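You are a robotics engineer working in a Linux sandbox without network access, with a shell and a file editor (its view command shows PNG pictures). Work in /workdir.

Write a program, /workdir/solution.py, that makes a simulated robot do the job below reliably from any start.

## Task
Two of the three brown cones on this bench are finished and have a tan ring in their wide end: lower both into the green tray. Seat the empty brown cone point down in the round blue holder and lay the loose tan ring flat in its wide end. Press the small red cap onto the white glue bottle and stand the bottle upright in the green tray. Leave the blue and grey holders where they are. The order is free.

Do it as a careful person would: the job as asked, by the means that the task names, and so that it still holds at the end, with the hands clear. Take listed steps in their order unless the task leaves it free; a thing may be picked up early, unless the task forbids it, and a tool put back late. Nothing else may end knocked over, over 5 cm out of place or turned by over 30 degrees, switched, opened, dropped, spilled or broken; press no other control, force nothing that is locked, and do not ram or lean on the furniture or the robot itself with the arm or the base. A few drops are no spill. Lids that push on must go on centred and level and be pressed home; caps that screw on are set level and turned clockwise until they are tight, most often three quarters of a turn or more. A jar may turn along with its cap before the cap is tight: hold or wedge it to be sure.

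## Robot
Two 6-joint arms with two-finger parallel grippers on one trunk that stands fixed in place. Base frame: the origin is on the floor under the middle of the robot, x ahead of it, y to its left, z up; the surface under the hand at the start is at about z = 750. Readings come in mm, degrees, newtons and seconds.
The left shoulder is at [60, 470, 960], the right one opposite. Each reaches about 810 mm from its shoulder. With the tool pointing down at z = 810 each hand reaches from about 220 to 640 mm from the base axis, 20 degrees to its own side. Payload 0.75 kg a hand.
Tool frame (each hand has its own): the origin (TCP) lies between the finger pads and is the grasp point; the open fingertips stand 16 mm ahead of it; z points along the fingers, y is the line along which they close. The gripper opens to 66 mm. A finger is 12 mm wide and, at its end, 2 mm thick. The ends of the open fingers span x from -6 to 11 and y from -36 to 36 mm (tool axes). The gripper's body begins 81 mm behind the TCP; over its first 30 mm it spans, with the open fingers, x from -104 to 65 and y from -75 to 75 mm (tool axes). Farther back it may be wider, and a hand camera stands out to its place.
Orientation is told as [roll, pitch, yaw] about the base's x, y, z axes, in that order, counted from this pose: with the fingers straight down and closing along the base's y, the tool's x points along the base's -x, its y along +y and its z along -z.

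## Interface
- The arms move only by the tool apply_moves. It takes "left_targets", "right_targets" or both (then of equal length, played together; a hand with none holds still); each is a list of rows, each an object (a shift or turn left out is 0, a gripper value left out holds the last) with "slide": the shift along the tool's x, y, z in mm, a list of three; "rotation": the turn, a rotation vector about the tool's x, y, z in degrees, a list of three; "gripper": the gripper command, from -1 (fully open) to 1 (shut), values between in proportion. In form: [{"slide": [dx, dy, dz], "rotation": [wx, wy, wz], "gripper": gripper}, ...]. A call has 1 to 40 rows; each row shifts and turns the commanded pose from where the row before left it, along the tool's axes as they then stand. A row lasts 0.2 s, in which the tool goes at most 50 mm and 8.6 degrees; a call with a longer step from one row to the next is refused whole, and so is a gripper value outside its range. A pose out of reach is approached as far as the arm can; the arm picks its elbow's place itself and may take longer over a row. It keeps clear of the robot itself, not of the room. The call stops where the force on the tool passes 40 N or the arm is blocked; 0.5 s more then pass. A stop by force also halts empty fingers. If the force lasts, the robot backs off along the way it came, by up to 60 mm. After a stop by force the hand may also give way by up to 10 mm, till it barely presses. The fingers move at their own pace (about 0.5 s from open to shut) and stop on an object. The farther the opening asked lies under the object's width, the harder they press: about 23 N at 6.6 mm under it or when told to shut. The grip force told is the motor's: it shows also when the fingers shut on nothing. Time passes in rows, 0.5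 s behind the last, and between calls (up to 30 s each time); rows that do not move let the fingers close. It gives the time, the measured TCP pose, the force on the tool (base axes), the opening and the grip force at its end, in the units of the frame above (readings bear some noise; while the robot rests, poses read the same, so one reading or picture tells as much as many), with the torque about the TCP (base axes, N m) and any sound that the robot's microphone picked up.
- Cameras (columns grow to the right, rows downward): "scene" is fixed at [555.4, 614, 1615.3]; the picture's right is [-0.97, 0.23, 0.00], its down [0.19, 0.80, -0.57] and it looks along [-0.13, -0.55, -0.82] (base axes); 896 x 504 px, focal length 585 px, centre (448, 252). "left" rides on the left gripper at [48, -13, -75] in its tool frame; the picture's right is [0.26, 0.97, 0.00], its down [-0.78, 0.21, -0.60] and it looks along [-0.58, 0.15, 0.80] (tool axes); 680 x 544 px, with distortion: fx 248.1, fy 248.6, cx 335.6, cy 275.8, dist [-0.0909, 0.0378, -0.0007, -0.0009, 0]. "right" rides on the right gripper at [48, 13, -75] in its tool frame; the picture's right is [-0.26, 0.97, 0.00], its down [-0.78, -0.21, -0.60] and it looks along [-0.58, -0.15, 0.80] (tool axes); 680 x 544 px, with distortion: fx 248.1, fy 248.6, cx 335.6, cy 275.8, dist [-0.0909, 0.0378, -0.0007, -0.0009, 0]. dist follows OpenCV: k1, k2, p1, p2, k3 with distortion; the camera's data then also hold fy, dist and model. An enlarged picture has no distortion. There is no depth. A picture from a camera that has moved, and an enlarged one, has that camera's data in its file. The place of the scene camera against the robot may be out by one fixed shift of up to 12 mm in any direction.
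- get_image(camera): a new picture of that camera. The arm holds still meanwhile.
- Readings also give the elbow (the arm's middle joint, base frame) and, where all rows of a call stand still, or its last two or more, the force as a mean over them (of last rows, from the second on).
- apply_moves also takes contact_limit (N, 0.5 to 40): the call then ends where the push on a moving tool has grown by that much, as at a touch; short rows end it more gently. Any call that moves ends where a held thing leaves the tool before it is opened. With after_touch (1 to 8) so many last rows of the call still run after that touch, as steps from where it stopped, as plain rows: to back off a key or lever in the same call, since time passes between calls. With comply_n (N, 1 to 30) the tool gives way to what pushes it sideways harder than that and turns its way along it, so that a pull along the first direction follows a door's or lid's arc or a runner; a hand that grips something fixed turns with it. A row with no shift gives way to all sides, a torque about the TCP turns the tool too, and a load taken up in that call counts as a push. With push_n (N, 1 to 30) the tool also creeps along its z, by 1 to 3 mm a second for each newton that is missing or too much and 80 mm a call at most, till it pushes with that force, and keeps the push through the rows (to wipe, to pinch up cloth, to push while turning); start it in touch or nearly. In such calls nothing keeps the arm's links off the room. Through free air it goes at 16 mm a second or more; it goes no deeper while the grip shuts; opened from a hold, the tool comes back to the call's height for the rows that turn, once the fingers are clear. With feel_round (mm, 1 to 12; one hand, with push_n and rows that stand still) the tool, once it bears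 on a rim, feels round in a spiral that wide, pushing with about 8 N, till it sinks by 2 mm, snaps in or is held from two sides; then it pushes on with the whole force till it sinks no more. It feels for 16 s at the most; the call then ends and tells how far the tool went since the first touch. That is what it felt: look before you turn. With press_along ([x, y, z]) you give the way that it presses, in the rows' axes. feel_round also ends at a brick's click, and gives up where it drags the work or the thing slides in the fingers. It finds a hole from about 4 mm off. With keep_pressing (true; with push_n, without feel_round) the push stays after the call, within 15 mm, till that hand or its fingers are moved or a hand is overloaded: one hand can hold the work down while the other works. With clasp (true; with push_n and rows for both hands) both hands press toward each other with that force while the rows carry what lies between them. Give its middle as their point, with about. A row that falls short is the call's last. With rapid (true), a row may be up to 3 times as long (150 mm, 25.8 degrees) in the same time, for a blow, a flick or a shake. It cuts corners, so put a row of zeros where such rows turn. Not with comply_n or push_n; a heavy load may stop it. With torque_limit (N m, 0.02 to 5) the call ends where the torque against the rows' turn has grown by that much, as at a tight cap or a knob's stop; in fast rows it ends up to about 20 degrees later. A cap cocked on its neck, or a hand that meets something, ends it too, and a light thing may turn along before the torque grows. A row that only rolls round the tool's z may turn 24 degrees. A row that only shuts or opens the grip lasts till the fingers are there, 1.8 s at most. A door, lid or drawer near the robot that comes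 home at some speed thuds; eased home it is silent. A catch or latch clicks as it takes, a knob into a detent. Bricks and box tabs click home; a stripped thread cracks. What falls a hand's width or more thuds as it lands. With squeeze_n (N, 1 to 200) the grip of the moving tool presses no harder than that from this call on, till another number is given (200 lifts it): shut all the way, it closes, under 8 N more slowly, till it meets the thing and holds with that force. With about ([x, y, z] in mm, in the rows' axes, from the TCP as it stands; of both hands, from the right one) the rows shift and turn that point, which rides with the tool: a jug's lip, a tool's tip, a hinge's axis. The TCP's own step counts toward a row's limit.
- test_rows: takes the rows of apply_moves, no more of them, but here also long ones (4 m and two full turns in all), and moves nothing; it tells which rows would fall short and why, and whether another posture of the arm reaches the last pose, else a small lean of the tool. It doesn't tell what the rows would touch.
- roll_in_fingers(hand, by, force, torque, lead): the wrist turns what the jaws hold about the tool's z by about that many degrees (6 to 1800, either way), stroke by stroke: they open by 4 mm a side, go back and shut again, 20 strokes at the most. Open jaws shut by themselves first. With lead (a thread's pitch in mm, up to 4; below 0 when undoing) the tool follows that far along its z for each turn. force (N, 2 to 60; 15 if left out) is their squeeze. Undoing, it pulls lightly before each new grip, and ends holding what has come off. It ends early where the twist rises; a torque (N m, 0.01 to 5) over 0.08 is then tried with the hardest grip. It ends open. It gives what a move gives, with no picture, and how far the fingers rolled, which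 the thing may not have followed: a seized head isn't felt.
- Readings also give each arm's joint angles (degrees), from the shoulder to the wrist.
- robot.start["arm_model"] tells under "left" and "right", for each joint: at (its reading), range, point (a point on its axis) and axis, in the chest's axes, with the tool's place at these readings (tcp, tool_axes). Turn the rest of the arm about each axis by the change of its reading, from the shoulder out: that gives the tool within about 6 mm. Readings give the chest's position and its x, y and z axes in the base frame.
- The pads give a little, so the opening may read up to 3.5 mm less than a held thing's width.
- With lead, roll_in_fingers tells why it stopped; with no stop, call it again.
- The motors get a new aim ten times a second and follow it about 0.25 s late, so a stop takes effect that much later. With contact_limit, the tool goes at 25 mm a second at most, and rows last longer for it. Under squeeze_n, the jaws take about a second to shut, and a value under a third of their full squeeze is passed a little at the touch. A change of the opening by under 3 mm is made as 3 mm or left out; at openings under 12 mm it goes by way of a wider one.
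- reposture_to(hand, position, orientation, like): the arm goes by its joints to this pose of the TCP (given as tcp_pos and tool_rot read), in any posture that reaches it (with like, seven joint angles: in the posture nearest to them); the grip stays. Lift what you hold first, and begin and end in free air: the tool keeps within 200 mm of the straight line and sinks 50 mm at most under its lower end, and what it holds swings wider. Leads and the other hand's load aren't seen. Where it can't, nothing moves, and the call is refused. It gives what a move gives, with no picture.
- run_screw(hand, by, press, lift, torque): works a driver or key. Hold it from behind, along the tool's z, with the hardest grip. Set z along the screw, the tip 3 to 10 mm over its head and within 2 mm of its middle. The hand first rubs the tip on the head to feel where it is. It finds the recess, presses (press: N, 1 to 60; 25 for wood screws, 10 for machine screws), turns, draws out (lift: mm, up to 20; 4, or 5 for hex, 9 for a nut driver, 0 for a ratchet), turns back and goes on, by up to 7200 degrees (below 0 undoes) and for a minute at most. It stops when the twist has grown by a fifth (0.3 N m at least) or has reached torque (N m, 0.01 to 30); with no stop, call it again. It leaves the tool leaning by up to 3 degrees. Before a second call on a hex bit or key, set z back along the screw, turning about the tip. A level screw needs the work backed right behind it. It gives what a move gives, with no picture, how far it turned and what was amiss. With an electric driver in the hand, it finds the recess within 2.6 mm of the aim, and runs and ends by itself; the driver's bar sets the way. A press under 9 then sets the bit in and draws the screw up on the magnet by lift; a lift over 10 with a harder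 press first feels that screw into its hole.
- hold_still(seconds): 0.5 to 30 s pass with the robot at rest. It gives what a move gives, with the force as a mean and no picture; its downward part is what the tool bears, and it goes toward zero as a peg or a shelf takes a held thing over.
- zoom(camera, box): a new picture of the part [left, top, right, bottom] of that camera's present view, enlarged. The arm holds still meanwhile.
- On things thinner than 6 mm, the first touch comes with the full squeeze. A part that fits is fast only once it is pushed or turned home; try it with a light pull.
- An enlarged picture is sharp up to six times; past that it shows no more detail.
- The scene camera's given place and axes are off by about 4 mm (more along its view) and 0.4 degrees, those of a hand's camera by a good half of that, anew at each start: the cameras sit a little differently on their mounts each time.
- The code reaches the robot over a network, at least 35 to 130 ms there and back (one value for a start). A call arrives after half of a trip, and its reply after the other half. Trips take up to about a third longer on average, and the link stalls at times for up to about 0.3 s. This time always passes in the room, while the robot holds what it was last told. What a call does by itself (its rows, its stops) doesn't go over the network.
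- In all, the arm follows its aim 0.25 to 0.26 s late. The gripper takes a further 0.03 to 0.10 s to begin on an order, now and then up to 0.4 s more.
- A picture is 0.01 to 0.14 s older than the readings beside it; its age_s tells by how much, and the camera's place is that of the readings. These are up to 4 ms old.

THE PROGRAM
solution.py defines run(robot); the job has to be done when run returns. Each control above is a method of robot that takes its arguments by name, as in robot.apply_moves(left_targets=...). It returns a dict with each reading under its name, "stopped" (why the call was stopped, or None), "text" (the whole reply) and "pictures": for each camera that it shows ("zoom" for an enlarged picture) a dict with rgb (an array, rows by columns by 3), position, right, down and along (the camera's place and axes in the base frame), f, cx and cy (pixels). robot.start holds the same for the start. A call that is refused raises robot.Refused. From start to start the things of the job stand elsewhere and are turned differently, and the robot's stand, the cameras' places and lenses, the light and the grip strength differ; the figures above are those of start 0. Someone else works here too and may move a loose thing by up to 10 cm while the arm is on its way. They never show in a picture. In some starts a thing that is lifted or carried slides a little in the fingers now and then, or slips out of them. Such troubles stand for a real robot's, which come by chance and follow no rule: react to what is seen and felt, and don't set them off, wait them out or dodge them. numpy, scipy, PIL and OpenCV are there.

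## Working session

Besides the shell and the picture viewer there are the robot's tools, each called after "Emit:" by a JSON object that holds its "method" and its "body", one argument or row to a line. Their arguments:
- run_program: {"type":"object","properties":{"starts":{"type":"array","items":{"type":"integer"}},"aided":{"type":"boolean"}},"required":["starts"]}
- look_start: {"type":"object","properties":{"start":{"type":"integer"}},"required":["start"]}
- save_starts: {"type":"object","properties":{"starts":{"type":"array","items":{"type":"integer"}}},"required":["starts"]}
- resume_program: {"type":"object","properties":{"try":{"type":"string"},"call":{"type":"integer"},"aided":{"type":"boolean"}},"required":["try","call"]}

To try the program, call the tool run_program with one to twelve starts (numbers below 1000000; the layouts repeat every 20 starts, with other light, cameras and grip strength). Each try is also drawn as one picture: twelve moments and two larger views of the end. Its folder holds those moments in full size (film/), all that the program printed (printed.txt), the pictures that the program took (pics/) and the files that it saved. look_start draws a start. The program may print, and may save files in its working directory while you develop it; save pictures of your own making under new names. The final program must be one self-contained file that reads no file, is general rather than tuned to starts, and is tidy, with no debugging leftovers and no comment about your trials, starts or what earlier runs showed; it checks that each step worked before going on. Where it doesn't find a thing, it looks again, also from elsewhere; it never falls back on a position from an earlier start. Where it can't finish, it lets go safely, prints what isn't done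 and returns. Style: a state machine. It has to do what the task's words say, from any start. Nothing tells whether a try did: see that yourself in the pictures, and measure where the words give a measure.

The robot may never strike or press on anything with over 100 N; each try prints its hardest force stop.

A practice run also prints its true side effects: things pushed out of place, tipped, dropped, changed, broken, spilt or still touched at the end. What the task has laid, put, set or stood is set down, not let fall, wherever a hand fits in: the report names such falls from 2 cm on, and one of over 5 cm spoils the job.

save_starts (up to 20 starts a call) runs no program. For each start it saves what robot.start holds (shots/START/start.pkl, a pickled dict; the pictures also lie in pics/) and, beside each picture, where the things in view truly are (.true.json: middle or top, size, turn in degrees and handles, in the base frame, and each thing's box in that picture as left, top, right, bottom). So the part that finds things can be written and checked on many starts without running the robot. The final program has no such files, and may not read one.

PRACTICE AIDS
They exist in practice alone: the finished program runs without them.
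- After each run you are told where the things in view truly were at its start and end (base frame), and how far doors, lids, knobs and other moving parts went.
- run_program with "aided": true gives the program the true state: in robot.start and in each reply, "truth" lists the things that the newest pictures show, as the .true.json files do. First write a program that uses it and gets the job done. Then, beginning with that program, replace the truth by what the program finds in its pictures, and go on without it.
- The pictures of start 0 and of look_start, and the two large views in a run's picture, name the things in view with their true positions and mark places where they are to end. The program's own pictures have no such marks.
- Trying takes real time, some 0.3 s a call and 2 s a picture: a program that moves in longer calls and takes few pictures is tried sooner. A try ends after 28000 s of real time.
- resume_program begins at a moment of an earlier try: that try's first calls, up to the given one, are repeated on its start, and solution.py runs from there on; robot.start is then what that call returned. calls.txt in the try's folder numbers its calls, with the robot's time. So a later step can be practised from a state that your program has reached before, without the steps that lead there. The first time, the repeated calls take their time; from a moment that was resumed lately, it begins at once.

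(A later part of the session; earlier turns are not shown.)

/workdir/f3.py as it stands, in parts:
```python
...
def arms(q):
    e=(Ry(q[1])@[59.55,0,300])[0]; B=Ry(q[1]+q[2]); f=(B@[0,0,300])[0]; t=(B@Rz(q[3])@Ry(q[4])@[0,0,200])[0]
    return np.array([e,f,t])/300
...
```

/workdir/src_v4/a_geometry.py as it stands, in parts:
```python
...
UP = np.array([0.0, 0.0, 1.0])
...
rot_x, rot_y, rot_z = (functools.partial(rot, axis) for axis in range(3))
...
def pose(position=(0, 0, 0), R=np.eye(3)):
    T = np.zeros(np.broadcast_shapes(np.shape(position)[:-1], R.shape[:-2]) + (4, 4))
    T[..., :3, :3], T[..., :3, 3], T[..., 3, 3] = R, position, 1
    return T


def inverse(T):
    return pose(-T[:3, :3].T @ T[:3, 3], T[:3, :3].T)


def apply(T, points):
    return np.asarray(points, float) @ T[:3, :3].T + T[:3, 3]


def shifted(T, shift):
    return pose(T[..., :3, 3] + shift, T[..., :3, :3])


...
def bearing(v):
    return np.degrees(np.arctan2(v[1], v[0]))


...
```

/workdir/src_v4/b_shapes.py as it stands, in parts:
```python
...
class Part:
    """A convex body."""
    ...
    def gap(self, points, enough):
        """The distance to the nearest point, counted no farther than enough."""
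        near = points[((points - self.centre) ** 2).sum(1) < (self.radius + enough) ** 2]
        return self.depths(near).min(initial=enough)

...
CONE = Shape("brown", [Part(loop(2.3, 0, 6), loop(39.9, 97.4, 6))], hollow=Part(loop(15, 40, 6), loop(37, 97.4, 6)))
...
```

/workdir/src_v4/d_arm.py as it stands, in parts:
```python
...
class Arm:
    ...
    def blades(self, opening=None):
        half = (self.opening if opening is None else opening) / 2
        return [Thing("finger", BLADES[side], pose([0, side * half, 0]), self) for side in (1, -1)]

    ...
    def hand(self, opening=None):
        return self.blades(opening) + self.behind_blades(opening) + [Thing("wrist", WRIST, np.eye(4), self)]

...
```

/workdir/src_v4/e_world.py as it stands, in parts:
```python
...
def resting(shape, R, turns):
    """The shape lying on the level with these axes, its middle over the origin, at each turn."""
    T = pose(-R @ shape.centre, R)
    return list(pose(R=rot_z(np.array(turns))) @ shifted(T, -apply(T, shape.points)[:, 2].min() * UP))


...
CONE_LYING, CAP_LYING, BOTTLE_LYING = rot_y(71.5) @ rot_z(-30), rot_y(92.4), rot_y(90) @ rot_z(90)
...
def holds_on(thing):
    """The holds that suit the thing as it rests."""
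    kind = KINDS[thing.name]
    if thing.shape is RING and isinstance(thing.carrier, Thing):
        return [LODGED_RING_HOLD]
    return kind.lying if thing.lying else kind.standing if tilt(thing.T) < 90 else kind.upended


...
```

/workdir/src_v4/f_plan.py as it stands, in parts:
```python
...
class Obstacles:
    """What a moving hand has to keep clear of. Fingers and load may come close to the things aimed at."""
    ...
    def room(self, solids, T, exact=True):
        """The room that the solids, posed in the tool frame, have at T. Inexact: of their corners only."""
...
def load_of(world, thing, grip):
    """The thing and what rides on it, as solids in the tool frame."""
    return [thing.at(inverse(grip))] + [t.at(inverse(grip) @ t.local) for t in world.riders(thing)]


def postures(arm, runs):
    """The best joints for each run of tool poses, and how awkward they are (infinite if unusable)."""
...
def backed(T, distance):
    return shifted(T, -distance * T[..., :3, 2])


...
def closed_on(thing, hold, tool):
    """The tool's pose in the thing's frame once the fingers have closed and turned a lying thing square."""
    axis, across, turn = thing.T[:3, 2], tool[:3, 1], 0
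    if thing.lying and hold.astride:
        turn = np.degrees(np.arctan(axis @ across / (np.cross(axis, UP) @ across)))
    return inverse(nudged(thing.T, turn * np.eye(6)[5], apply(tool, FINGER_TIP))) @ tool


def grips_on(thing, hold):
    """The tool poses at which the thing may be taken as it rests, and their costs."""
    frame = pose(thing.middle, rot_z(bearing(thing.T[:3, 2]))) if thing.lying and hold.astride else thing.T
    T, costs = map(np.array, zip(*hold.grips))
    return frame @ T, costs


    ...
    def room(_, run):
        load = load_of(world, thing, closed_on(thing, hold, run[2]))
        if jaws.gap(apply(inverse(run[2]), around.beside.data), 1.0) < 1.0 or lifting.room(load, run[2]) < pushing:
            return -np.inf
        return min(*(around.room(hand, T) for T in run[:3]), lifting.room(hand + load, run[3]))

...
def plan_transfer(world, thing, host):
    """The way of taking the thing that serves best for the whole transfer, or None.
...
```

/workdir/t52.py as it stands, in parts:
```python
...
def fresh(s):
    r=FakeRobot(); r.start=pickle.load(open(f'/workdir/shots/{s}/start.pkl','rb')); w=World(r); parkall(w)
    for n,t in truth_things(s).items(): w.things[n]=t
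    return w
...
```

View /workdir/pics/m.png

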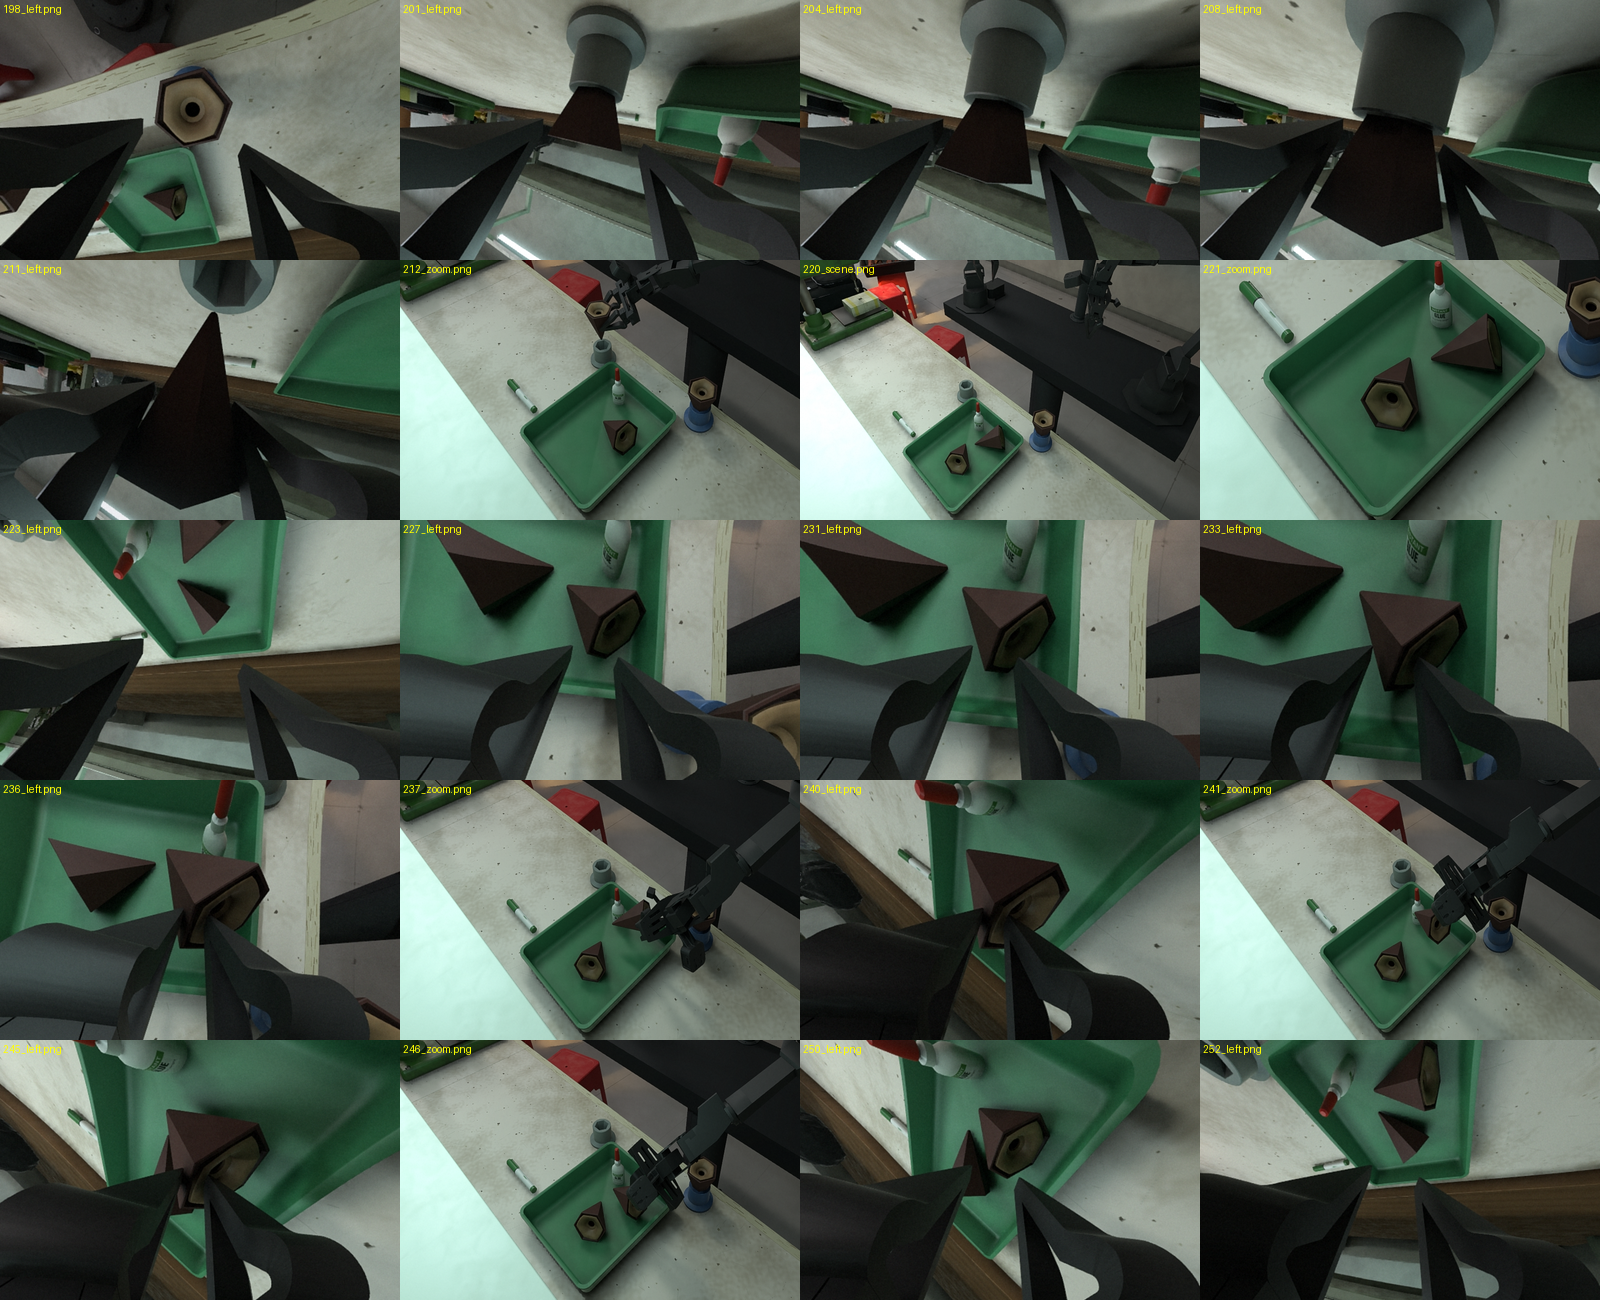

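```bash
cd /workdir; cat t52.py | head -40; cat > t60.py <<'E'
from t52 import *
w=fresh(0); th=w.things; tray=th['tray']
def lay(t,x,y,h):
    t.carrier=None; t.local=shifted(resting(CONE,CONE_LYING,[h])[0],[x,y,754]); t.handled=True
lay(th['first cone'],634,92,float(sys.argv[1])); lay(th['second cone'],559,122,91)
th['bottle'].local=pose([520,53,754],rot_z(128)); th['cap'].local=pose([520,53,833])
th['empty cone'].local=pose([405,243,755]); th['ring'].local=pose([405,243,838])
def show(t):
  print(t.middle,bearing(t.T[:3,2]),[np.linalg.norm((t.middle-a.shoulder)[:2]).round() for a in w.arms.values()])
  way=plan_transfer(w,t,tray); print('plan',way and way.cost)
  for hold in holds_on(t):
   T,c=grips_on(t,hold)
   for a in w.arms.values():
    runs=np.stack([backed(T,hold.standoff),backed(T,37),T,shifted(T,60*UP)],1); q,aw=postures(a,runs); print(hold.opening,a.side,np.isfinite(aw).sum())
    around=Obstacles(w,a,[t]); lifting=Obstacles(w,a,[t],t); jaws = Part(*(apply(blade.local, blade.shape.points) for blade in a.blades(hold.opening)))
    rows=[(min(jaws.gap(apply(inverse(T[i]),around.beside.data),10),*(around.room(a.hand(hold.opening),X) for X in runs[i,:3])),i) for i in np.flatnonzero(np.isfinite(aw)&(T[:,2,2]<-0.2))]
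    for g,i in sorted(rows)[::-1][:4]:
        print('  %d cost %.1f dip %.0f head %.0f'%(i,c[i]+aw[i],np.degrees(np.arcsin(-T[i,2,2])),bearing(T[i,:3,2])),'room %.1f'%g,'load %.1f'%lifting.room(load_of(w,t,closed_on(t,hold,T[i])),T[i]),[round(float(around.room([s],T[i])),1) for s in a.hand(hold.opening)],q[i,2].round())
show(th['first cone'])
print('without the others'); th['bottle'].local=pose([700,-400,754]); th['cap'].local=pose([700,-400,833]); lay(th['second cone'],700,-500,0)
show(th['first cone'])
E
python t60.py 6
```

```text
"""ideal execution of the 20 layouts: plan costs"""
from rp import *
import multiprocessing as mp
def parkall(w):
    for a in w.arms.values():
        a.held=None; a.q=solutions(a.shoulder,pose(a.shoulder + 265 * level(-60 * a.outward) + 90 * UP, aim(-60 * a.outward, 85)))[0]; a.T=a.true(a.q); a.opening=66
def fresh(s):
    r=FakeRobot(); r.start=pickle.load(open(f'/workdir/shots/{s}/start.pkl','rb')); w=World(r); parkall(w)
    for n,t in truth_things(s).items(): w.things[n]=t
    return w
def one(s):
    w=fresh(s); out=[]; t0=time.time(); todo=['first cone','second cone','cap','bottle','empty cone']
    while todo:
        opts=[]
        for name in todo:
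            if name=='bottle' and 'cap' in todo or name=='empty cone' and 'first cone' in todo: continue
            way=plan_transfer(w,w.things[name],w.things[STEPS[name]])
            if way:
                opts.append((way.cost,name,way))
                if way.cost<COMFORTABLE: break
        if not opts: out.append(('STUCK',0,0,0,0,0)); break
        _,name,way=min(opts); todo.remove(name); t=w.things[name]; host=w.things[STEPS[name]]
        if name=='cap': w.perch(t); continue
        g=closed_on(t,way.hold,t.T@way.pose); p=plan_place(w,way.arm,t,host,way.hold,g)
        T=host.T@p.pose; tips=apply(T@g,box((0,9),(-34,34),(16.3,)))[:,2].min()-754
        if name!='bottle': out.append((name,way.cost,np.degrees(np.arcsin(-g[2,2])),np.degrees(np.arcsin(-(T@g)[2,2])),apply(T,CONE_CENTROID*UP)[2]-754,tips))
        t.local=T; w.settle(t)
    return s,out,time.time()-t0
if __name__=='__main__':
    with mp.Pool(2) as p: R=p.map(one,range(20))
    for s,o,t in R: print(s,' | '.join('%s %.1f dip %.0f>%.0f h%.0f tips %.0f'%(n[:3],*x) for n,*x in o),'%.0fs'%t)
[634.    92.   771.34] 6.0 [np.float64(687.0), np.float64(804.0)]
plan None
66.0 left 56
  111 cost 17.1 dip 54 head -53 room -7.3 load 21.2 [30.0, 12.0, 30.0, 0.8, -7.3, 16.6] [-30.  61.  49. 158. -39. -18.]
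  81 cost 13.3 dip 54 head -53 room -7.6 load 21.2 [11.9, 30.0, -0.3, 30.0, 14.8, -7.6] [-29.  63.  45. -21.  41. -18.]
  151 cost 12.5 dip 55 head -26 room -9.3 load 21.2 [12.7, 30.0, -9.3, 30.0, 6.3, -4.0] [-35.  62.  47.   8.  36. -45.]
  192 cost 12.5 dip 55 head -26 room -11.5 load 21.2 [30.0, 13.5, 30.0, -8.7, -11.5, 16.5] [-35.  61.  50.   9.  35. 134.]
66.0 right 0
30 left 0
30 right 0
without the others
[634.    92.   771.34] 6.0 [np.float64(687.0), np.float64(804.0)]
plan 18.174818349898832
66.0 left 56
  183 cost 13.2 dip 52 head -35 room 10.0 load 30.0 [30.0, 12.7, 30.0, 17.3, 10.1, 21.1] [-33.  59.  57.  -2.  27. 156.]
  158 cost 13.7 dip 41 head -2 room 10.0 load 30.0 [13.8, 30.0, 24.6, 30.0, 30.0, 11.7] [ -42.   63.   53.   55.   36. -100.]
  151 cost 12.5 dip 55 head -26 room 10.0 load 30.0 [13.3, 30.0, 30.0, 30.0, 30.0, 30.0] [-35.  62.  47.   8.  36. -45.]
  150 cost 12.0 dip 46 head -19 room 10.0 load 30.0 [13.2, 30.0, 29.7, 30.0, 30.0, 26.7] [-37.  59.  58.  32.  24. -68.]
66.0 right 0
30 left 0
30 right 0
```

```bash
cd /workdir && cmp solution.py clean_v4.py && echo same && diff -rq src src_v4 && echo srcsame && wc -l solution.py src/*.py
```

```text
same
srcsame
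  2053 solution.py
   122 src/a_geometry.py
   248 src/b_shapes.py
   396 src/c_vision.py
   256 src/d_arm.py
   338 src/e_world.py
   296 src/f_plan.py
   390 src/g_job.py
  4099 total
```

```bash
cd /workdir && cat src/g_job.py
```

```text
# ---------------------------------------------------------------- the job

STEPS = {"first cone": "tray", "second cone": "tray", "cap": "bottle", "bottle": "tray",
         "empty cone": "blue holder", "ring": "empty cone"}
UNDONE = {
    "first cone": "a finished cone is not in the tray",
    "second cone": "a finished cone is not in the tray",
    "cap": "the cap is not pressed onto the bottle",
    "bottle": "the bottle does not stand in the tray",
    "empty cone": "the empty cone is not seated in the blue holder",
    "ring": "the ring does not lie flat in its cone",
}
MOST_ATTEMPTS = 7
MOST_TROUBLES = 25
MOST_LOOKOUTS = 14
SEARCH_GRID = box((420, 640), (0, -200, 200, -400, 400), (BENCH_Z,))
COMFORTABLE = 16.0
BLOCKED = 12.0
CAP_FORCE = 27.0
GUIDING_GAP = 4.5  # opened by this much, the fingers let the ring slide down between them but not aside


class Job:
    """The state machine. Each state is a method that returns the next one."""

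    def __init__(self, robot):
        self.world = World(robot)
        self.things = self.world.things
        self.attempts, self.troubles = collections.Counter(), 0
        self.arm = self.thing = self.host = self.pick = self.place = self.origin = self.way_out = None
        self.hopeless, self.calibrated, self.reviewed = set(), False, False
        self.laid, self.fallen = [], set()

    def run(self):
        state = self.survey
        while state:
            try:
                state = state()
            except (Trouble, ValueError) as trouble:
                print(f"{state.__name__}: {trouble}")
                self.troubles += 1
                state = self.recover if self.troubles < MOST_TROUBLES else self.give_up
        undone = [UNDONE[name] for name in STEPS if not self.done(name)]
        undone += [f"the {name} fell into its place" for name in STEPS if self.done(name) and self.fell(name)]
        print("Not done: " + "; ".join(undone) if undone else "The job is done.")

    # -------- what is known

    def known(self, name):
        return name in self.things and self.things[name].trust > 0

    def done(self, name):
        if not (self.known(name) and STEPS[name] in self.things):
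            return False
        thing, host = self.things[name], self.things[STEPS[name]]
        if name == "ring":
            aside = np.hypot(*apply(thing.local, RING.centre)[:2])
            return thing.carrier is host and tilt(thing.local) < 8 and aside < 2.3
        if name == "cap":
            return thing.carrier is host and self.world.snapped()
        if name == "empty cone":
            return thing.carrier is None and self.world.holder_of(thing) is host and self.world.seated(thing)
        return thing.carrier is None and self.world.in_tray(thing) and (thing.shape is CONE or tilt(thing.T) < 10)

    def fell(self, name):
        """Whether a thing of its shape has fallen, and this one is nowhere that something was set down."""
        thing = self.things[name]
        return thing.shape in self.fallen and all(np.linalg.norm(thing.middle - spot) > 35 for spot in self.laid)

    def ready(self, name):
        """Whether the step can be begun as things stand. What fell into its place is set down anew."""
        if not (self.known(name) and self.known(STEPS[name])) or self.done(name) and not self.fell(name):
            return False
        host = self.things[STEPS[name]]
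        if name == "empty cone":
            return all(self.world.holder_of(t) is not host for t in self.things.values() if t.name != name)
        if name == "ring":
            return self.done("empty cone")
        return name != "cap" or tilt(host.T) < 10

    def doubtful(self):
        """The names of the things that need another look."""
        certain = [t.name for t in self.things.values()
                   if t.trust >= 1 and (t.shape is not CONE or t.handled or t.tan_seen)]
        return [name for name in KINDS if name not in certain and name not in self.hopeless]

    def overlook(self, point, arms):
        arm, q = lookout(point, arms)
        go(self.world, arm, q)
        return self.world.view(arm.side)

    def views(self):
        """Views of the bench, for as long as something is missing: ever closer and from elsewhere."""
        world = self.world
        world.overview = world.view("scene")
        yield world.overview
        if not self.calibrated:
            for arm in world.arms.values():
                points = [t.position for t in self.things.values() if t.shape is CONE] or [np.r_[450, 0, BENCH_Z]]
                with contextlib.suppress(OutOfReach):
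                    yield self.overlook(min(points, key=lambda p: np.linalg.norm(p - arm.shoulder)), [arm])
            self.calibrated = True
        visited = []
        while self.doubtful() and len(visited) < MOST_LOOKOUTS:
            points = [self.things[name].middle for name in self.doubtful() if name in self.things]
            focus = points[0] if points else SEARCH_GRID[0]
            points += sorted(SEARCH_GRID, key=lambda p: np.linalg.norm(p - focus))
            points = [p for p in points if all(np.linalg.norm((p - v)[:2]) > 60 for v in visited)]
            if not points:
                break
            visited.append(np.r_[points[0][:2], BENCH_Z])
            yield world.zoom(visited[-1], 330)
            if self.doubtful():
                with contextlib.suppress(OutOfReach):
                    yield self.overlook(visited[-1], world.arms.values())

    def sight(self, wanted):
        """Makes sure that nothing has moved: by the working hand's camera and, if it shows too little, from above."""
        world = self.world
        moved = world.look(world.view(self.arm.side), wanted)
        if not moved and (wanted.trust <= 0 or wanted.quality < POOR_FIT or wanted.shape is TRAY):
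            moved = world.look(world.zoom(wanted.middle, max(330, 3 * wanted.shape.radius)), wanted)
        if moved:
            raise Trouble(f"the {moved[0].name} has moved")
        if wanted.trust <= 0:
            raise Trouble(f"the {wanted.name} is gone")

    def holding(self):
        return self.arm.opening > self.pick.hold.widths[0]

    def check_hold(self):
        if not self.holding():
            raise Trouble(f"the fingers do not hold the {self.thing.name}")

    def over_place(self, height):
        """The tool pose that holds the thing this high over its place."""
        return shifted(self.host.T @ self.place.pose, height * UP) @ inverse(self.thing.local)

    def sight_place(self):
        """Looks at the place and at the held thing, which must not have slid far since the plan."""
        planned = self.over_place(0)
        self.check_hold()
        self.sight(self.host)
        if (np.linalg.norm(difference(self.over_place(0), planned).reshape(2, 3), axis=1) > (12, 8)).any():
            raise Trouble(f"the {self.thing.name} has slid in the fingers")

    def descend(self, height, pace, tolerance=np.inf):
        """Brings the held thing to this height over its place."""
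        if self.arm.move(self.over_place(height), pace, tolerance) > BLOCKED:
            raise Trouble(f"something is in the way of the {self.thing.name}")

    def let_go(self):
        arm, hold = self.arm, self.pick.hold
        arm.grip(hold.opening)
        self.world.settle(self.thing)
        self.world.jostle(self.host)
        arm.held = None
        for thing in [self.thing] + self.world.riders(self.thing):
            thing.witnesses = {"hand": 0.6}
        self.way_out = backed(arm.T, hold.standoff)

    # -------- states

    def survey(self):
        for arm in self.world.arms.values():
            park(self.world, arm)
        for view in self.views():
            doubtful = self.doubtful()
            self.world.look(view)
            for name in KINDS:
                if name in doubtful + self.doubtful():
                    self.world.find(view, name)
            self.world.sort_cones(view)
        self.hopeless.update(self.doubtful())
        return self.choose

    def choose(self):
        """Takes the first step that can be done in comfort, else the least awkward one."""
        options = []
        for name, host in STEPS.items():
            if self.ready(name) and self.attempts[name] < MOST_ATTEMPTS:
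                way = plan_transfer(self.world, self.things[name], self.things[host])
                if way:
                    cost = way.cost + (2 * LAST_RESORT if name == "bottle" and not self.done("cap") else 0)
                    options.append((cost, name, way))
                    if cost < COMFORTABLE:
                        break
        if not options:
            return self.finish if self.reviewed else self.review
        _, name, self.pick = min(options)
        self.arm, self.thing, self.host = self.pick.arm, self.things[name], self.things[STEPS[name]]
        self.attempts[name] += 1
        self.hopeless.discard(name)
        self.reviewed = False
        return self.approach

    def approach(self):
        arm, thing, grip, hold = self.arm, self.thing, self.pick.pose, self.pick.hold
        arm.grip(hold.opening)
        go(self.world, arm, self.pick.q)
        self.sight(thing)
        self.way_out = backed(thing.T @ grip, hold.standoff)
        if arm.miss(self.way_out) > 4:
            arm.move(self.way_out)
        arm.move(backed(thing.T @ grip, 0.45 * hold.standoff), 12, 2.0)
        self.sight(thing)
        arm.move(thing.T @ grip, 10, 1.5)
        self.sight(thing)
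        if arm.miss(thing.T @ grip) > 2 and arm.move(thing.T @ grip, 10, 1.5) > 6:
            raise Trouble(f"the fingers do not get round the {thing.name}")
        return self.centre if hold is LODGED_RING_HOLD else self.grip

    def centre(self):
        """Draws a lodged ring to the middle of its cone, and a little beyond for the play in its hole."""
        way = apply(self.host.T, RING_SEAT * UP + RING.centre) - self.thing.middle
        self.arm.move(shifted(self.arm.T, way + 1.5 * unit(way * [1, 1, 0])), 4, 1.5)
        self.way_out = backed(self.arm.T, self.pick.hold.standoff)
        self.world.jostle(self.host)
        self.world.perch(self.thing)
        self.thing.witnesses = {"hand": 0.6}
        return self.check

    def grip(self):
        arm, thing, hold = self.arm, self.thing, self.pick.hold
        arm.grip(0)
        if not self.holding() or arm.opening > hold.widths[1]:
            raise Trouble(f"the fingers have missed the {thing.name}")
        holder = self.world.holder_of(thing)
        if holder:
            socket = bearing(thing.T[:3, 0]) + (0 if self.world.seated(thing) else 30)
            holder.local = pose(holder.position, rot_z(socket))
            self.world.jostle(holder)
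        thing.local, thing.carrier = inverse(closed_on(thing, hold, arm.T)), arm
        arm.held, self.origin, self.way_out, thing.handled = thing, (thing.T, arm.T), None, True
        gripped = apply(self.pick.pose, FINGER_TIP) * (UP if hold.astride else 1)
        thing.local = shifted(thing.local, -apply(thing.local, gripped) * [0, 1, 0])
        self.world.belief.restart(thing, GRIP_SLACK)
        arm.move(shifted(arm.T, hold.lift * UP), 12)
        return self.carry

    def carry(self):
        self.check_hold()
        self.sight(self.host)
        self.place = plan_place(self.world, self.arm, self.thing, self.host, self.pick.hold, inverse(self.thing.local))
        if self.place is None:
            return self.put_back
        travel(self.world, self.arm, self.place.q)
        return self.lower

    def lower(self):
        arm, hover = self.arm, hover_height(self.thing, self.host)
        self.sight_place()
        self.way_out = self.over_place(hover)
        self.descend(hover, 12, 3.0)
        if self.host.shape is TRAY:
            self.descend(15, 12)
            self.sight_place()
            self.descend(0, 8, 2.0)
            return self.release
        for _ in range(3):
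            self.descend(hover - 17, 8, 1.0)
            self.sight_place()
            if arm.miss(self.over_place(hover - 17)) < 1.5:
                break
        if self.thing.shape is CAP:
            return self.thread
        self.descend(0, 8, 1.0)
        return self.release

    def thread(self):
        """Feels the cap over the nozzle's tip, varying the aim in depth, which the camera judges least well."""
        arm, tip = self.arm, BOTTLE.height - CAP_SEAT
        for beyond in (-0.5, -2.0, 1.0):
            self.world.look(self.world.zoom(apply(self.host.T, CAP_SEAT * UP), 180))
            offset = beyond * unit((self.thing.position - arm.camera.position) * [1, 1, 0])
            arm.move(shifted(self.over_place(tip + 6), offset), 8, 1.0)
            if arm.probe(shifted(self.over_place(tip - 10), offset)) < 5.5:
                return self.press
            arm.move(self.over_place(tip + 9), 6)
            self.world.jostle(self.host)
            self.sight_place()
        raise Trouble("the cap does not go over the nozzle")

    def press(self):
        arm = self.arm
        if arm.probe(self.over_place(4)) > 12:
            raise Trouble("the cap sticks on the nozzle")
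        arm.move(self.over_place(4), 6, 1.5)
        seated = shifted(arm.T, apply(self.host.T, CAP_SEAT * UP) - self.thing.position)
        arm.press(seated, CAP_FORCE, self.world.snapped)
        if not self.world.snapped() and arm.T[2, 3] < seated[2, 3] - 8:
            raise Trouble("the bottle is not under the cap")
        return self.release

    def release(self):
        thing = self.thing
        self.check_hold()
        if thing.shape is RING:
            self.arm.grip(self.arm.opening + GUIDING_GAP)
        self.let_go()
        if thing.name in PERCHES:
            self.world.perch(thing)
        else:
            self.laid.append(thing.middle)
        return self.check

    def check(self):
        world = self.world
        self.arm.move(self.way_out, 10)
        self.way_out = None
        world.look(world.view(self.arm.side), self.thing)
        if self.doubtful():
            world.look(world.zoom(self.thing.middle, 330))
        return self.survey if self.doubtful() else self.choose

    def review(self):
        """Looks the work over once more from close by."""
        self.hopeless.clear()
        for name in ("tray", "blue holder"):
            if self.known(name):
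                with contextlib.suppress(OutOfReach):
                    self.world.look(self.overlook(self.things[name].position, self.world.arms.values()))
        self.reviewed = True
        return self.survey

    def put_back(self):
        """Sets the held thing down where it was taken; if it lay there, then where it can be taken better."""
        arm, thing, hold = self.arm, self.thing, self.pick.hold
        rest, tool = self.origin
        relay = plan_relay(self.world, arm, self.host, hold, rest, tool) if thing.at(rest).lying else None
        T = (relay.pose if relay else rest) @ inverse(thing.local)
        above = shifted(T, hold.lift * UP)
        if relay or arm.miss(above) > 40:
            travel(self.world, arm, relay.q if relay else arm.nearest(above, self.pick.q))
        arm.move(above, 12, 2.0)
        arm.move(T, 8, 2.0)
        self.let_go()
        return self.check

    def recover(self):
        arm, way_out, self.way_out = self.arm, self.way_out, None
        if arm is None:
            return self.survey
        arm.in_step = False
        if arm.held:
            arm.grip(0)
        if arm.held and not self.holding():
            height = self.thing.middle[2]
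            self.let_go()
            self.way_out = None
            if self.thing.name not in PERCHES and height > self.thing.middle[2] + 15:
                self.fallen.add(self.thing.shape)
            for thing in [self.thing] + self.world.riders(self.thing):
                thing.witnesses = {}
        if not arm.held:
            arm.grip(self.pick.hold.opening)
        if way_out is not None:
            arm.move(way_out, 12)
        if arm.held:
            self.attempts[self.thing.name] += 1
            go_on = self.attempts[self.thing.name] < MOST_ATTEMPTS and self.known(self.host.name)
            return self.carry if go_on else self.put_back
        return self.survey

    def give_up(self):
        """Leaves the hands empty and as clear as they will go."""
        arm, thing = self.arm, self.thing
        if arm and arm.held:
            with contextlib.suppress(Trouble):
                self.put_back()
            if arm.held:
                with contextlib.suppress(Trouble):
                    arm.probe(shifted(arm.T, (BENCH_Z - apply(thing.T, thing.shape.points)[:, 2].min()) * UP))
            with contextlib.suppress(Trouble):
                if arm.held:
                    self.let_go()
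                arm.move(self.way_out, 10)
        return self.finish

    def finish(self):
        for arm in self.world.arms.values():
            with contextlib.suppress(Trouble):
                park(self.world, arm)
        return None


def run(robot):
    Job(robot).run()
```

```bash
cd /workdir && cat src/f_plan.py && cat t60.py
```

```text
# ---------------------------------------------------------------- planning

ROOMY = 30.0
CONE_CENTROID = 66.0
LAST_RESORT = 100.0
MOST_WAYS = 300
Way = collections.namedtuple("Way", "cost arm hold pose q")


class Obstacles:
    """What a moving hand has to keep clear of. Fingers and load may come close to the things aimed at."""

    def __init__(self, world, arm, aimed_at=(), carried=None):
        things = [t for t in world.things.values() if carried is None or carried not in (t, t.carrier)]
        things += [part for other in world.arms.values() if other is not arm for part in other.hand()]
        clouds = [(t, apply(t.T, t.shape.cloud)) for t in things]
        self.all = cKDTree(np.vstack([cloud for _, cloud in clouds]))
        self.beside = cKDTree(np.vstack([c for t, c in clouds if t not in aimed_at and t.carrier not in aimed_at]))

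    def room(self, solids, T, exact=True):
        """The room that the solids, posed in the tool frame, have at T. Inexact: of their corners only."""
        room = np.full(T.shape[:-2], ROOMY)
        for solid in solids:
            S = T @ solid.local
            points = solid.shape.corners @ np.swapaxes(S[..., :3, :3], -1, -2) + S[..., None, :3, 3]
            bulky = solid.name in ("palm", "wrist")
            tree = self.all if bulky else self.beside
            if exact:
                near = tree.data[tree.query_ball_point(apply(S, solid.centre), solid.shape.radius + ROOMY)]
                gap = min(part.gap(apply(inverse(S), near), ROOMY) for part in solid.shape.parts)
            else:
                gap = tree.query(points, distance_upper_bound=ROOMY)[0].min(-1)
            room = np.minimum(room, np.minimum(gap, PLATFORM.depths(points).min(-1)) + (0 if bulky else 4))
            if solid.shape.colour == "black":
                room = np.minimum(room, points[..., 2].min(-1) - BENCH_Z + (0 if bulky else 6))
        return room


def load_of(world, thing, grip):
    """The thing and what rides on it, as solids in the tool frame."""
    return [thing.at(inverse(grip))] + [t.at(inverse(grip) @ t.local) for t in world.riders(thing)]


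def postures(arm, runs):
    """The best joints for each run of tool poses, and how awkward they are (infinite if unusable)."""
    q = arm.solve(runs)
    usable = ((q > LOWEST_JOINTS) & (q < HIGHEST_JOINTS)).all((-1, -2)) \
        & (np.abs(q[..., 4]) > SINGULAR_PITCH).all(-1) & (np.ptp(q, axis=-2) < 50).all(-1)
    cost = (0.15 * np.maximum(70 - q[..., 2], 0) + 0.25 * np.maximum(28 - np.abs(q[..., 4]), 0)
            + 0.01 * np.abs(q[..., 3]) + 0.05 * np.maximum(np.abs(q[..., 3]) - 100, 0) + 0.005 * np.abs(q[..., 5]))
    cost = np.where(usable, cost.max(-1), np.inf)
    best = cost.argmin(0), np.arange(len(runs))
    return q[best], cost[best]


def backed(T, distance):
    return shifted(T, -distance * T[..., :3, 2])


def cramp(room):
    return np.interp(room, (0, 6, 12, 25), (LAST_RESORT, 7.4, 2.6, 0), left=np.inf)


def ways(arm, hold, poses, runs, costs, bound, room):
    """The poses whose runs the arm can make, cheapest first. The exact room is only reckoned when needed."""
    q, awkward = postures(arm, runs)
    costs = costs + awkward
    usable = np.flatnonzero(costs < np.inf)
    queue = sorted((cost, False, k) for cost, k in zip(costs[usable] + cramp(bound(runs[usable])), usable))[:MOST_WAYS]
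    while queue and queue[0][0] < np.inf:
        cost, checked, k = heapq.heappop(queue)
        if checked:
            yield Way(cost, arm, hold, poses[k], q[k, 0])
        else:
            heapq.heappush(queue, (costs[k] + cramp(room(poses[k], runs[k])), True, k))


def closed_on(thing, hold, tool):
    """The tool's pose in the thing's frame once the fingers have closed and turned a lying thing square."""
    axis, across, turn = thing.T[:3, 2], tool[:3, 1], 0
    if thing.lying and hold.astride:
        turn = np.degrees(np.arctan(axis @ across / (np.cross(axis, UP) @ across)))
    return inverse(nudged(thing.T, turn * np.eye(6)[5], apply(tool, FINGER_TIP))) @ tool


def grips_on(thing, hold):
    """The tool poses at which the thing may be taken as it rests, and their costs."""
    frame = pose(thing.middle, rot_z(bearing(thing.T[:3, 2]))) if thing.lying and hold.astride else thing.T
    T, costs = map(np.array, zip(*hold.grips))
    return frame @ T, costs


def picks(world, arm, thing, hold):
    """Ways to take the thing; their poses are the tool's in the thing's frame.

    Nothing else may come between the jaws, nor be pushed as they turn the thing.
    """
    holder = world.holder_of(thing) or thing.carrier or thing
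    T, costs = grips_on(thing, hold)
    runs = np.stack([backed(T, hold.standoff), backed(T, hold.standoff / 2), T, shifted(T, hold.lift * UP)], 1)
    around, lifting = Obstacles(world, arm, [thing, holder]), Obstacles(world, arm, [holder], thing)
    hand = arm.hand(hold.opening)
    jaws = Part(*(apply(blade.local, blade.shape.points) for blade in arm.blades(hold.opening)))
    pushing = min(lifting.room(load_of(world, thing, np.eye(4)), thing.T) - 1, 0)

    def room(_, run):
        load = load_of(world, thing, closed_on(thing, hold, run[2]))
        if jaws.gap(apply(inverse(run[2]), around.beside.data), 1.0) < 1.0 or lifting.room(load, run[2]) < pushing:
            return -np.inf
        return min(*(around.room(hand, T) for T in run[:3]), lifting.room(hand + load, run[3]))

    costs = costs + np.where(T[:, 2, 2] > -0.2, np.inf, 0)
    return ways(arm, hold, inverse(thing.T) @ T, runs, costs, lambda runs: around.room(hand, runs[:, 2], False), room)


def tray_places(world, thing, grip):
    """Poses in the tray's frame at which to let the thing go, with the cost of falling and crowding.

    A cone that is still to come is left the part of the tray that its arm reaches best.
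    """
    tray, turns = world.things["tray"], rot_z(np.array(ALL_ROUND))
    if thing.shape is CONE:
        R = (turns[:, None, None] @ rot_y(np.array([80, 71, 62, 180]))[:, None] @ turns).reshape(-1, 3, 3)
        centroid, gap = CONE_CENTROID, 5.0
    else:
        R, centroid, gap = turns, 30.0, 0.0
    R = R[(R @ grip[:3, 2])[:, 2] < -0.45]
    points = R @ (thing.shape.points - centroid * UP).T
    low, high = points.min(2), points.max(2)
    spots = box(range(-80, 81, 20), range(-100, 101, 20), (TRAY_FLOOR[2],))[:, None]
    to_wall = (TRAY_FLOOR - np.maximum(spots + high, -spots - low))[..., :2].min(-1)
    on_bench = apply(tray.T, spots)
    taken = [t.middle for t in world.things.values() if t is not thing and t.shape in (CONE, BOTTLE)]
    for cone in (world.things.get(name) for name in ("first cone", "second cone")):
        if cone and cone is not thing and thing.shape is CONE and not world.in_tray(cone):
            shoulder = min((arm.shoulder for arm in world.arms.values()), key=lambda s: np.linalg.norm(s - cone.middle))
            handiest = on_bench[np.linalg.norm(on_bench - shoulder, axis=-1).argmin(), 0]
            taken.append(0.25 * tray.position + 0.75 * handiest)
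    apart = np.linalg.norm((on_bench - taken)[..., :2], axis=-1).min(1, keepdims=True)
    costs = (0.4 * (low[:, 2].max(initial=-np.inf) - low[:, 2]) + 0.1 * np.maximum(25 - to_wall, 0)
             + 0.12 * np.maximum(110 - apart, 0) + 2 * (1 + (R @ grip[:3, 2])[:, 2]))
    usable = (to_wall > 8) & (apart > 50)
    return pose(spots + (gap - low[:, 2:]) * UP - centroid * R[:, :, 2], R)[usable], costs[usable]


def seats(thing, grip):
    """Poses in its host's frame at which to let the thing go, with the cost of meeting a socket askew."""
    if thing.shape is RING:
        tips = apply(grip, BLADE_POINTS)[:, 2].min()
        return pose((CONE.height + 3 - tips) * UP, rot_z(np.arange(0, 360, 60))), 0.0
    turns = np.arange(0, 360, 10)
    if thing.shape is CAP:
        return pose(CAP_SEAT * UP, rot_z(turns)), 0.0
    askew = np.abs(wrap(turns, 60))
    return pose((CONE_SEAT + 1 + askew[:, None] / 4) * UP, rot_z(turns)), 0.8 * askew


def hover_height(thing, host):
    return 65.0 if host is None or host.shape in (TRAY, BLUE_HOLDER) else 35.0 if thing.shape is RING else 55.0


def set_downs(world, arm, thing, hold, grip, poses, costs, host=None):
    """Ways to let the held thing go at one of the poses, given in the host's frame or else in the base's."""
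    T = (host.T if host else np.eye(4)) @ poses @ grip
    runs = np.stack([shifted(T, hover_height(thing, host) * UP), T, backed(T, hold.standoff)], 1)
    around = Obstacles(world, arm, [host] if host and host.shape is not TRAY else [], thing)
    hand = arm.hand(hold.opening)
    loaded = hand + load_of(world, thing, grip)

    def room(_, run):
        return min(around.room(loaded, run[0]), around.room(loaded, run[1]), around.room(hand, run[2]))

    return ways(arm, hold, poses, runs, costs, lambda runs: around.room(loaded, runs[:, 1], False), room)


def plan_place(world, arm, thing, host, hold, grip):
    """The best way to bring the thing, held with this grip, to its host, or None."""
    poses, costs = tray_places(world, thing, grip) if host.shape is TRAY else seats(thing, grip)
    return next(set_downs(world, arm, thing, hold, grip, poses, costs, host), None)


def plan_relay(world, arm, host, hold, lay, tool):
    """The best way to lay the held thing down for a better grip by either arm, or None.

    It was lying at the pose lay and was taken from there with the tool at this pose.
    """
    thing, lain = arm.held, arm.held.at(lay)
    spots, clutter = world.free_spots(thing)
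    turns = pose(R=rot_z(np.array(ALL_ROUND))) @ pose(-lain.middle * [1, 1, 0])
    moves = shifted(turns, spots[:, None]).reshape(-1, 4, 4)
    moves = shifted(moves, -apply(lay, thing.shape.points)[:, 2].min() * UP)
    ease = np.full(len(moves), 1e-4)
    best_hold = holds_on(lain)[0]
    square = [T for T, cost in zip(*grips_on(lain, best_hold)) if cost == LYING_COST]
    for taker, T in itertools.product(world.arms.values(), square):
        if plan_place(world, taker, thing, host, best_hold, inverse(lay) @ T):
            ease += np.exp(-postures(taker, (moves @ T)[:, None])[1] / 4)
    poses = moves @ tool @ thing.local
    poses = shifted(poses, (BENCH_Z + 2 - apply(poses[0], thing.shape.points)[:, 2].min()) * UP)
    costs = np.repeat(clutter + np.linalg.norm(spots - host.position, axis=1) / 50, len(turns)) - 4 * np.log(ease)
    return next(set_downs(world, arm, thing, hold, inverse(thing.local), poses, costs), None)


def plan_transfer(world, thing, host):
    """The way of taking the thing that serves best for the whole transfer, or None.

    If no grip on a lying thing serves, the easiest one is given, to turn the thing with.
    """
    best, lowest, places = None, np.inf, {}
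    streams = [picks(world, arm, thing, hold) for arm in world.arms.values() for hold in holds_on(thing)]
    for pick in heapq.merge(*streams, key=lambda way: way.cost):
        if pick.hold is LODGED_RING_HOLD:
            return pick
        if pick.cost >= lowest:
            break
        grip = closed_on(thing, pick.hold, thing.T @ pick.pose)
        slant = pick.arm, pick.hold.astride, *np.round(10 * grip[2, :3])
        if slant not in places:
            places[slant] = plan_place(world, pick.arm, thing, host, pick.hold, grip)
        cost = pick.cost + (places[slant].cost if places[slant] else LAST_RESORT if thing.lying else np.inf)
        if cost < lowest:
            best, lowest = pick, cost
    return best and best._replace(cost=lowest)


def raised(arm, q, height):
    """The joints with the shoulder drawn back until the tool is at least that high."""
    for lift in range(0, 60, 2):
        lifted = q - lift * np.eye(6)[1]
        if arm.true(lifted)[2, 3] >= height:
            break
    return lifted


def stretches(arm, start, end):
    """The joint path, cut in two where the wrist would straighten, which rows cannot pass."""
    if start[4] * end[4] > 0:
        return [arm.swing(start, end, 40)]
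    straight = start + (end - start) * start[4] / (start[4] - end[4])
    bend = 0.8 * SINGULAR_PITCH * np.sign(end[4]) * np.eye(6)[4]
    return [arm.swing(start, straight - bend, 40), np.vstack([straight + bend, arm.swing(straight + bend, end, 40)])]


def travel(world, arm, goal):
    """Takes the arm to these joints: up, across above everything, and down."""
    solids = arm.hand() + (load_of(world, arm.held, inverse(arm.held.local)) if arm.held else [])
    obstacles = Obstacles(world, arm, carried=arm.held)
    for height in range(900, 1200, 30):
        start, end = raised(arm, arm.q, height), raised(arm, goal, height)
        across = stretches(arm, start, end)
        if all(obstacles.room(solids, arm.true(q)) >= ROOMY for q in np.vstack(across)):
            break
    else:
        raise Trouble("no clear way")
    up = arm.swing(arm.q, start, 30) if start[1] < arm.q[1] else np.zeros((0, 6))
    if not arm.in_step:
        if len(up):
            arm.follow(up)
        arm.reposture(start)
    else:
        across[0] = np.vstack([up, across[0]])
    across[-1] = np.vstack([across[-1], arm.swing(end, goal, 25)])
    arm.follow(across[0])
    for stretch in across[1:]:
        arm.reposture(stretch[0])
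        arm.follow(stretch[1:])


def park(world, arm):
    """Folds the arm back over the robot's own platform, out of the way and out of the picture."""
    T = pose(arm.shoulder + 265 * level(-60 * arm.outward) + 90 * UP, aim(-60 * arm.outward, 85))
    goal = solutions(arm.shoulder, T)[0]
    if np.abs(goal - arm.q).max() > 5:
        travel(world, arm, goal)


def go(world, arm, goal):
    """Takes the arm to these joints once the other one is out of the way."""
    for other in world.arms.values():
        if other is not arm:
            park(world, other)
    travel(world, arm, goal)


def lookout(point, arms):
    """An arm and its joints from which its camera overlooks the point."""
    options = []
    for arm in arms:
        axes = [aim(bearing(point - arm.shoulder), dip) for dip in (68, 60, 75, 50)]
        q, cost = postures(arm, np.array([[backed(pose(point + 40 * UP, R), 190 / -R[2, 2])] for R in axes]))
        cost = cost + np.arange(len(axes)) + np.linalg.norm(point - arm.shoulder) / 100
        options.append((cost.min(), arm, q[cost.argmin(), 0]))
    cost, arm, q = min(options, key=lambda option: option[0])
    if np.isinf(cost):
        raise OutOfReach("no view of that place")
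    return arm, q
from t52 import *
w=fresh(0); th=w.things; tray=th['tray']
def lay(t,x,y,h):
    t.carrier=None; t.local=shifted(resting(CONE,CONE_LYING,[h])[0],[x,y,754]); t.handled=True
lay(th['first cone'],634,92,float(sys.argv[1])); lay(th['second cone'],559,122,91)
th['bottle'].local=pose([520,53,754],rot_z(128)); th['cap'].local=pose([520,53,833])
th['empty cone'].local=pose([405,243,755]); th['ring'].local=pose([405,243,838])
def show(t):
  print(t.middle,bearing(t.T[:3,2]),[np.linalg.norm((t.middle-a.shoulder)[:2]).round() for a in w.arms.values()])
  way=plan_transfer(w,t,tray); print('plan',way and way.cost)
  for hold in holds_on(t):
   T,c=grips_on(t,hold)
   for a in w.arms.values():
    runs=np.stack([backed(T,hold.standoff),backed(T,37),T,shifted(T,60*UP)],1); q,aw=postures(a,runs); print(hold.opening,a.side,np.isfinite(aw).sum())
    around=Obstacles(w,a,[t]); lifting=Obstacles(w,a,[t],t); jaws = Part(*(apply(blade.local, blade.shape.points) for blade in a.blades(hold.opening)))
    rows=[(min(jaws.gap(apply(inverse(T[i]),around.beside.data),10),*(around.room(a.hand(hold.opening),X) for X in runs[i,:3])),i) for i in np.flatnonzero(np.isfinite(aw)&(T[:,2,2]<-0.2))]
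    for g,i in sorted(rows)[::-1][:4]:
        print('  %d cost %.1f dip %.0f head %.0f'%(i,c[i]+aw[i],np.degrees(np.arcsin(-T[i,2,2])),bearing(T[i,:3,2])),'room %.1f'%g,'load %.1f'%lifting.room(load_of(w,t,closed_on(t,hold,T[i])),T[i]),[round(float(around.room([s],T[i])),1) for s in a.hand(hold.opening)],q[i,2].round())
show(th['first cone'])
print('without the others'); th['bottle'].local=pose([700,-400,754]); th['cap'].local=pose([700,-400,833]); lay(th['second cone'],700,-500,0)
show(th['first cone'])
```

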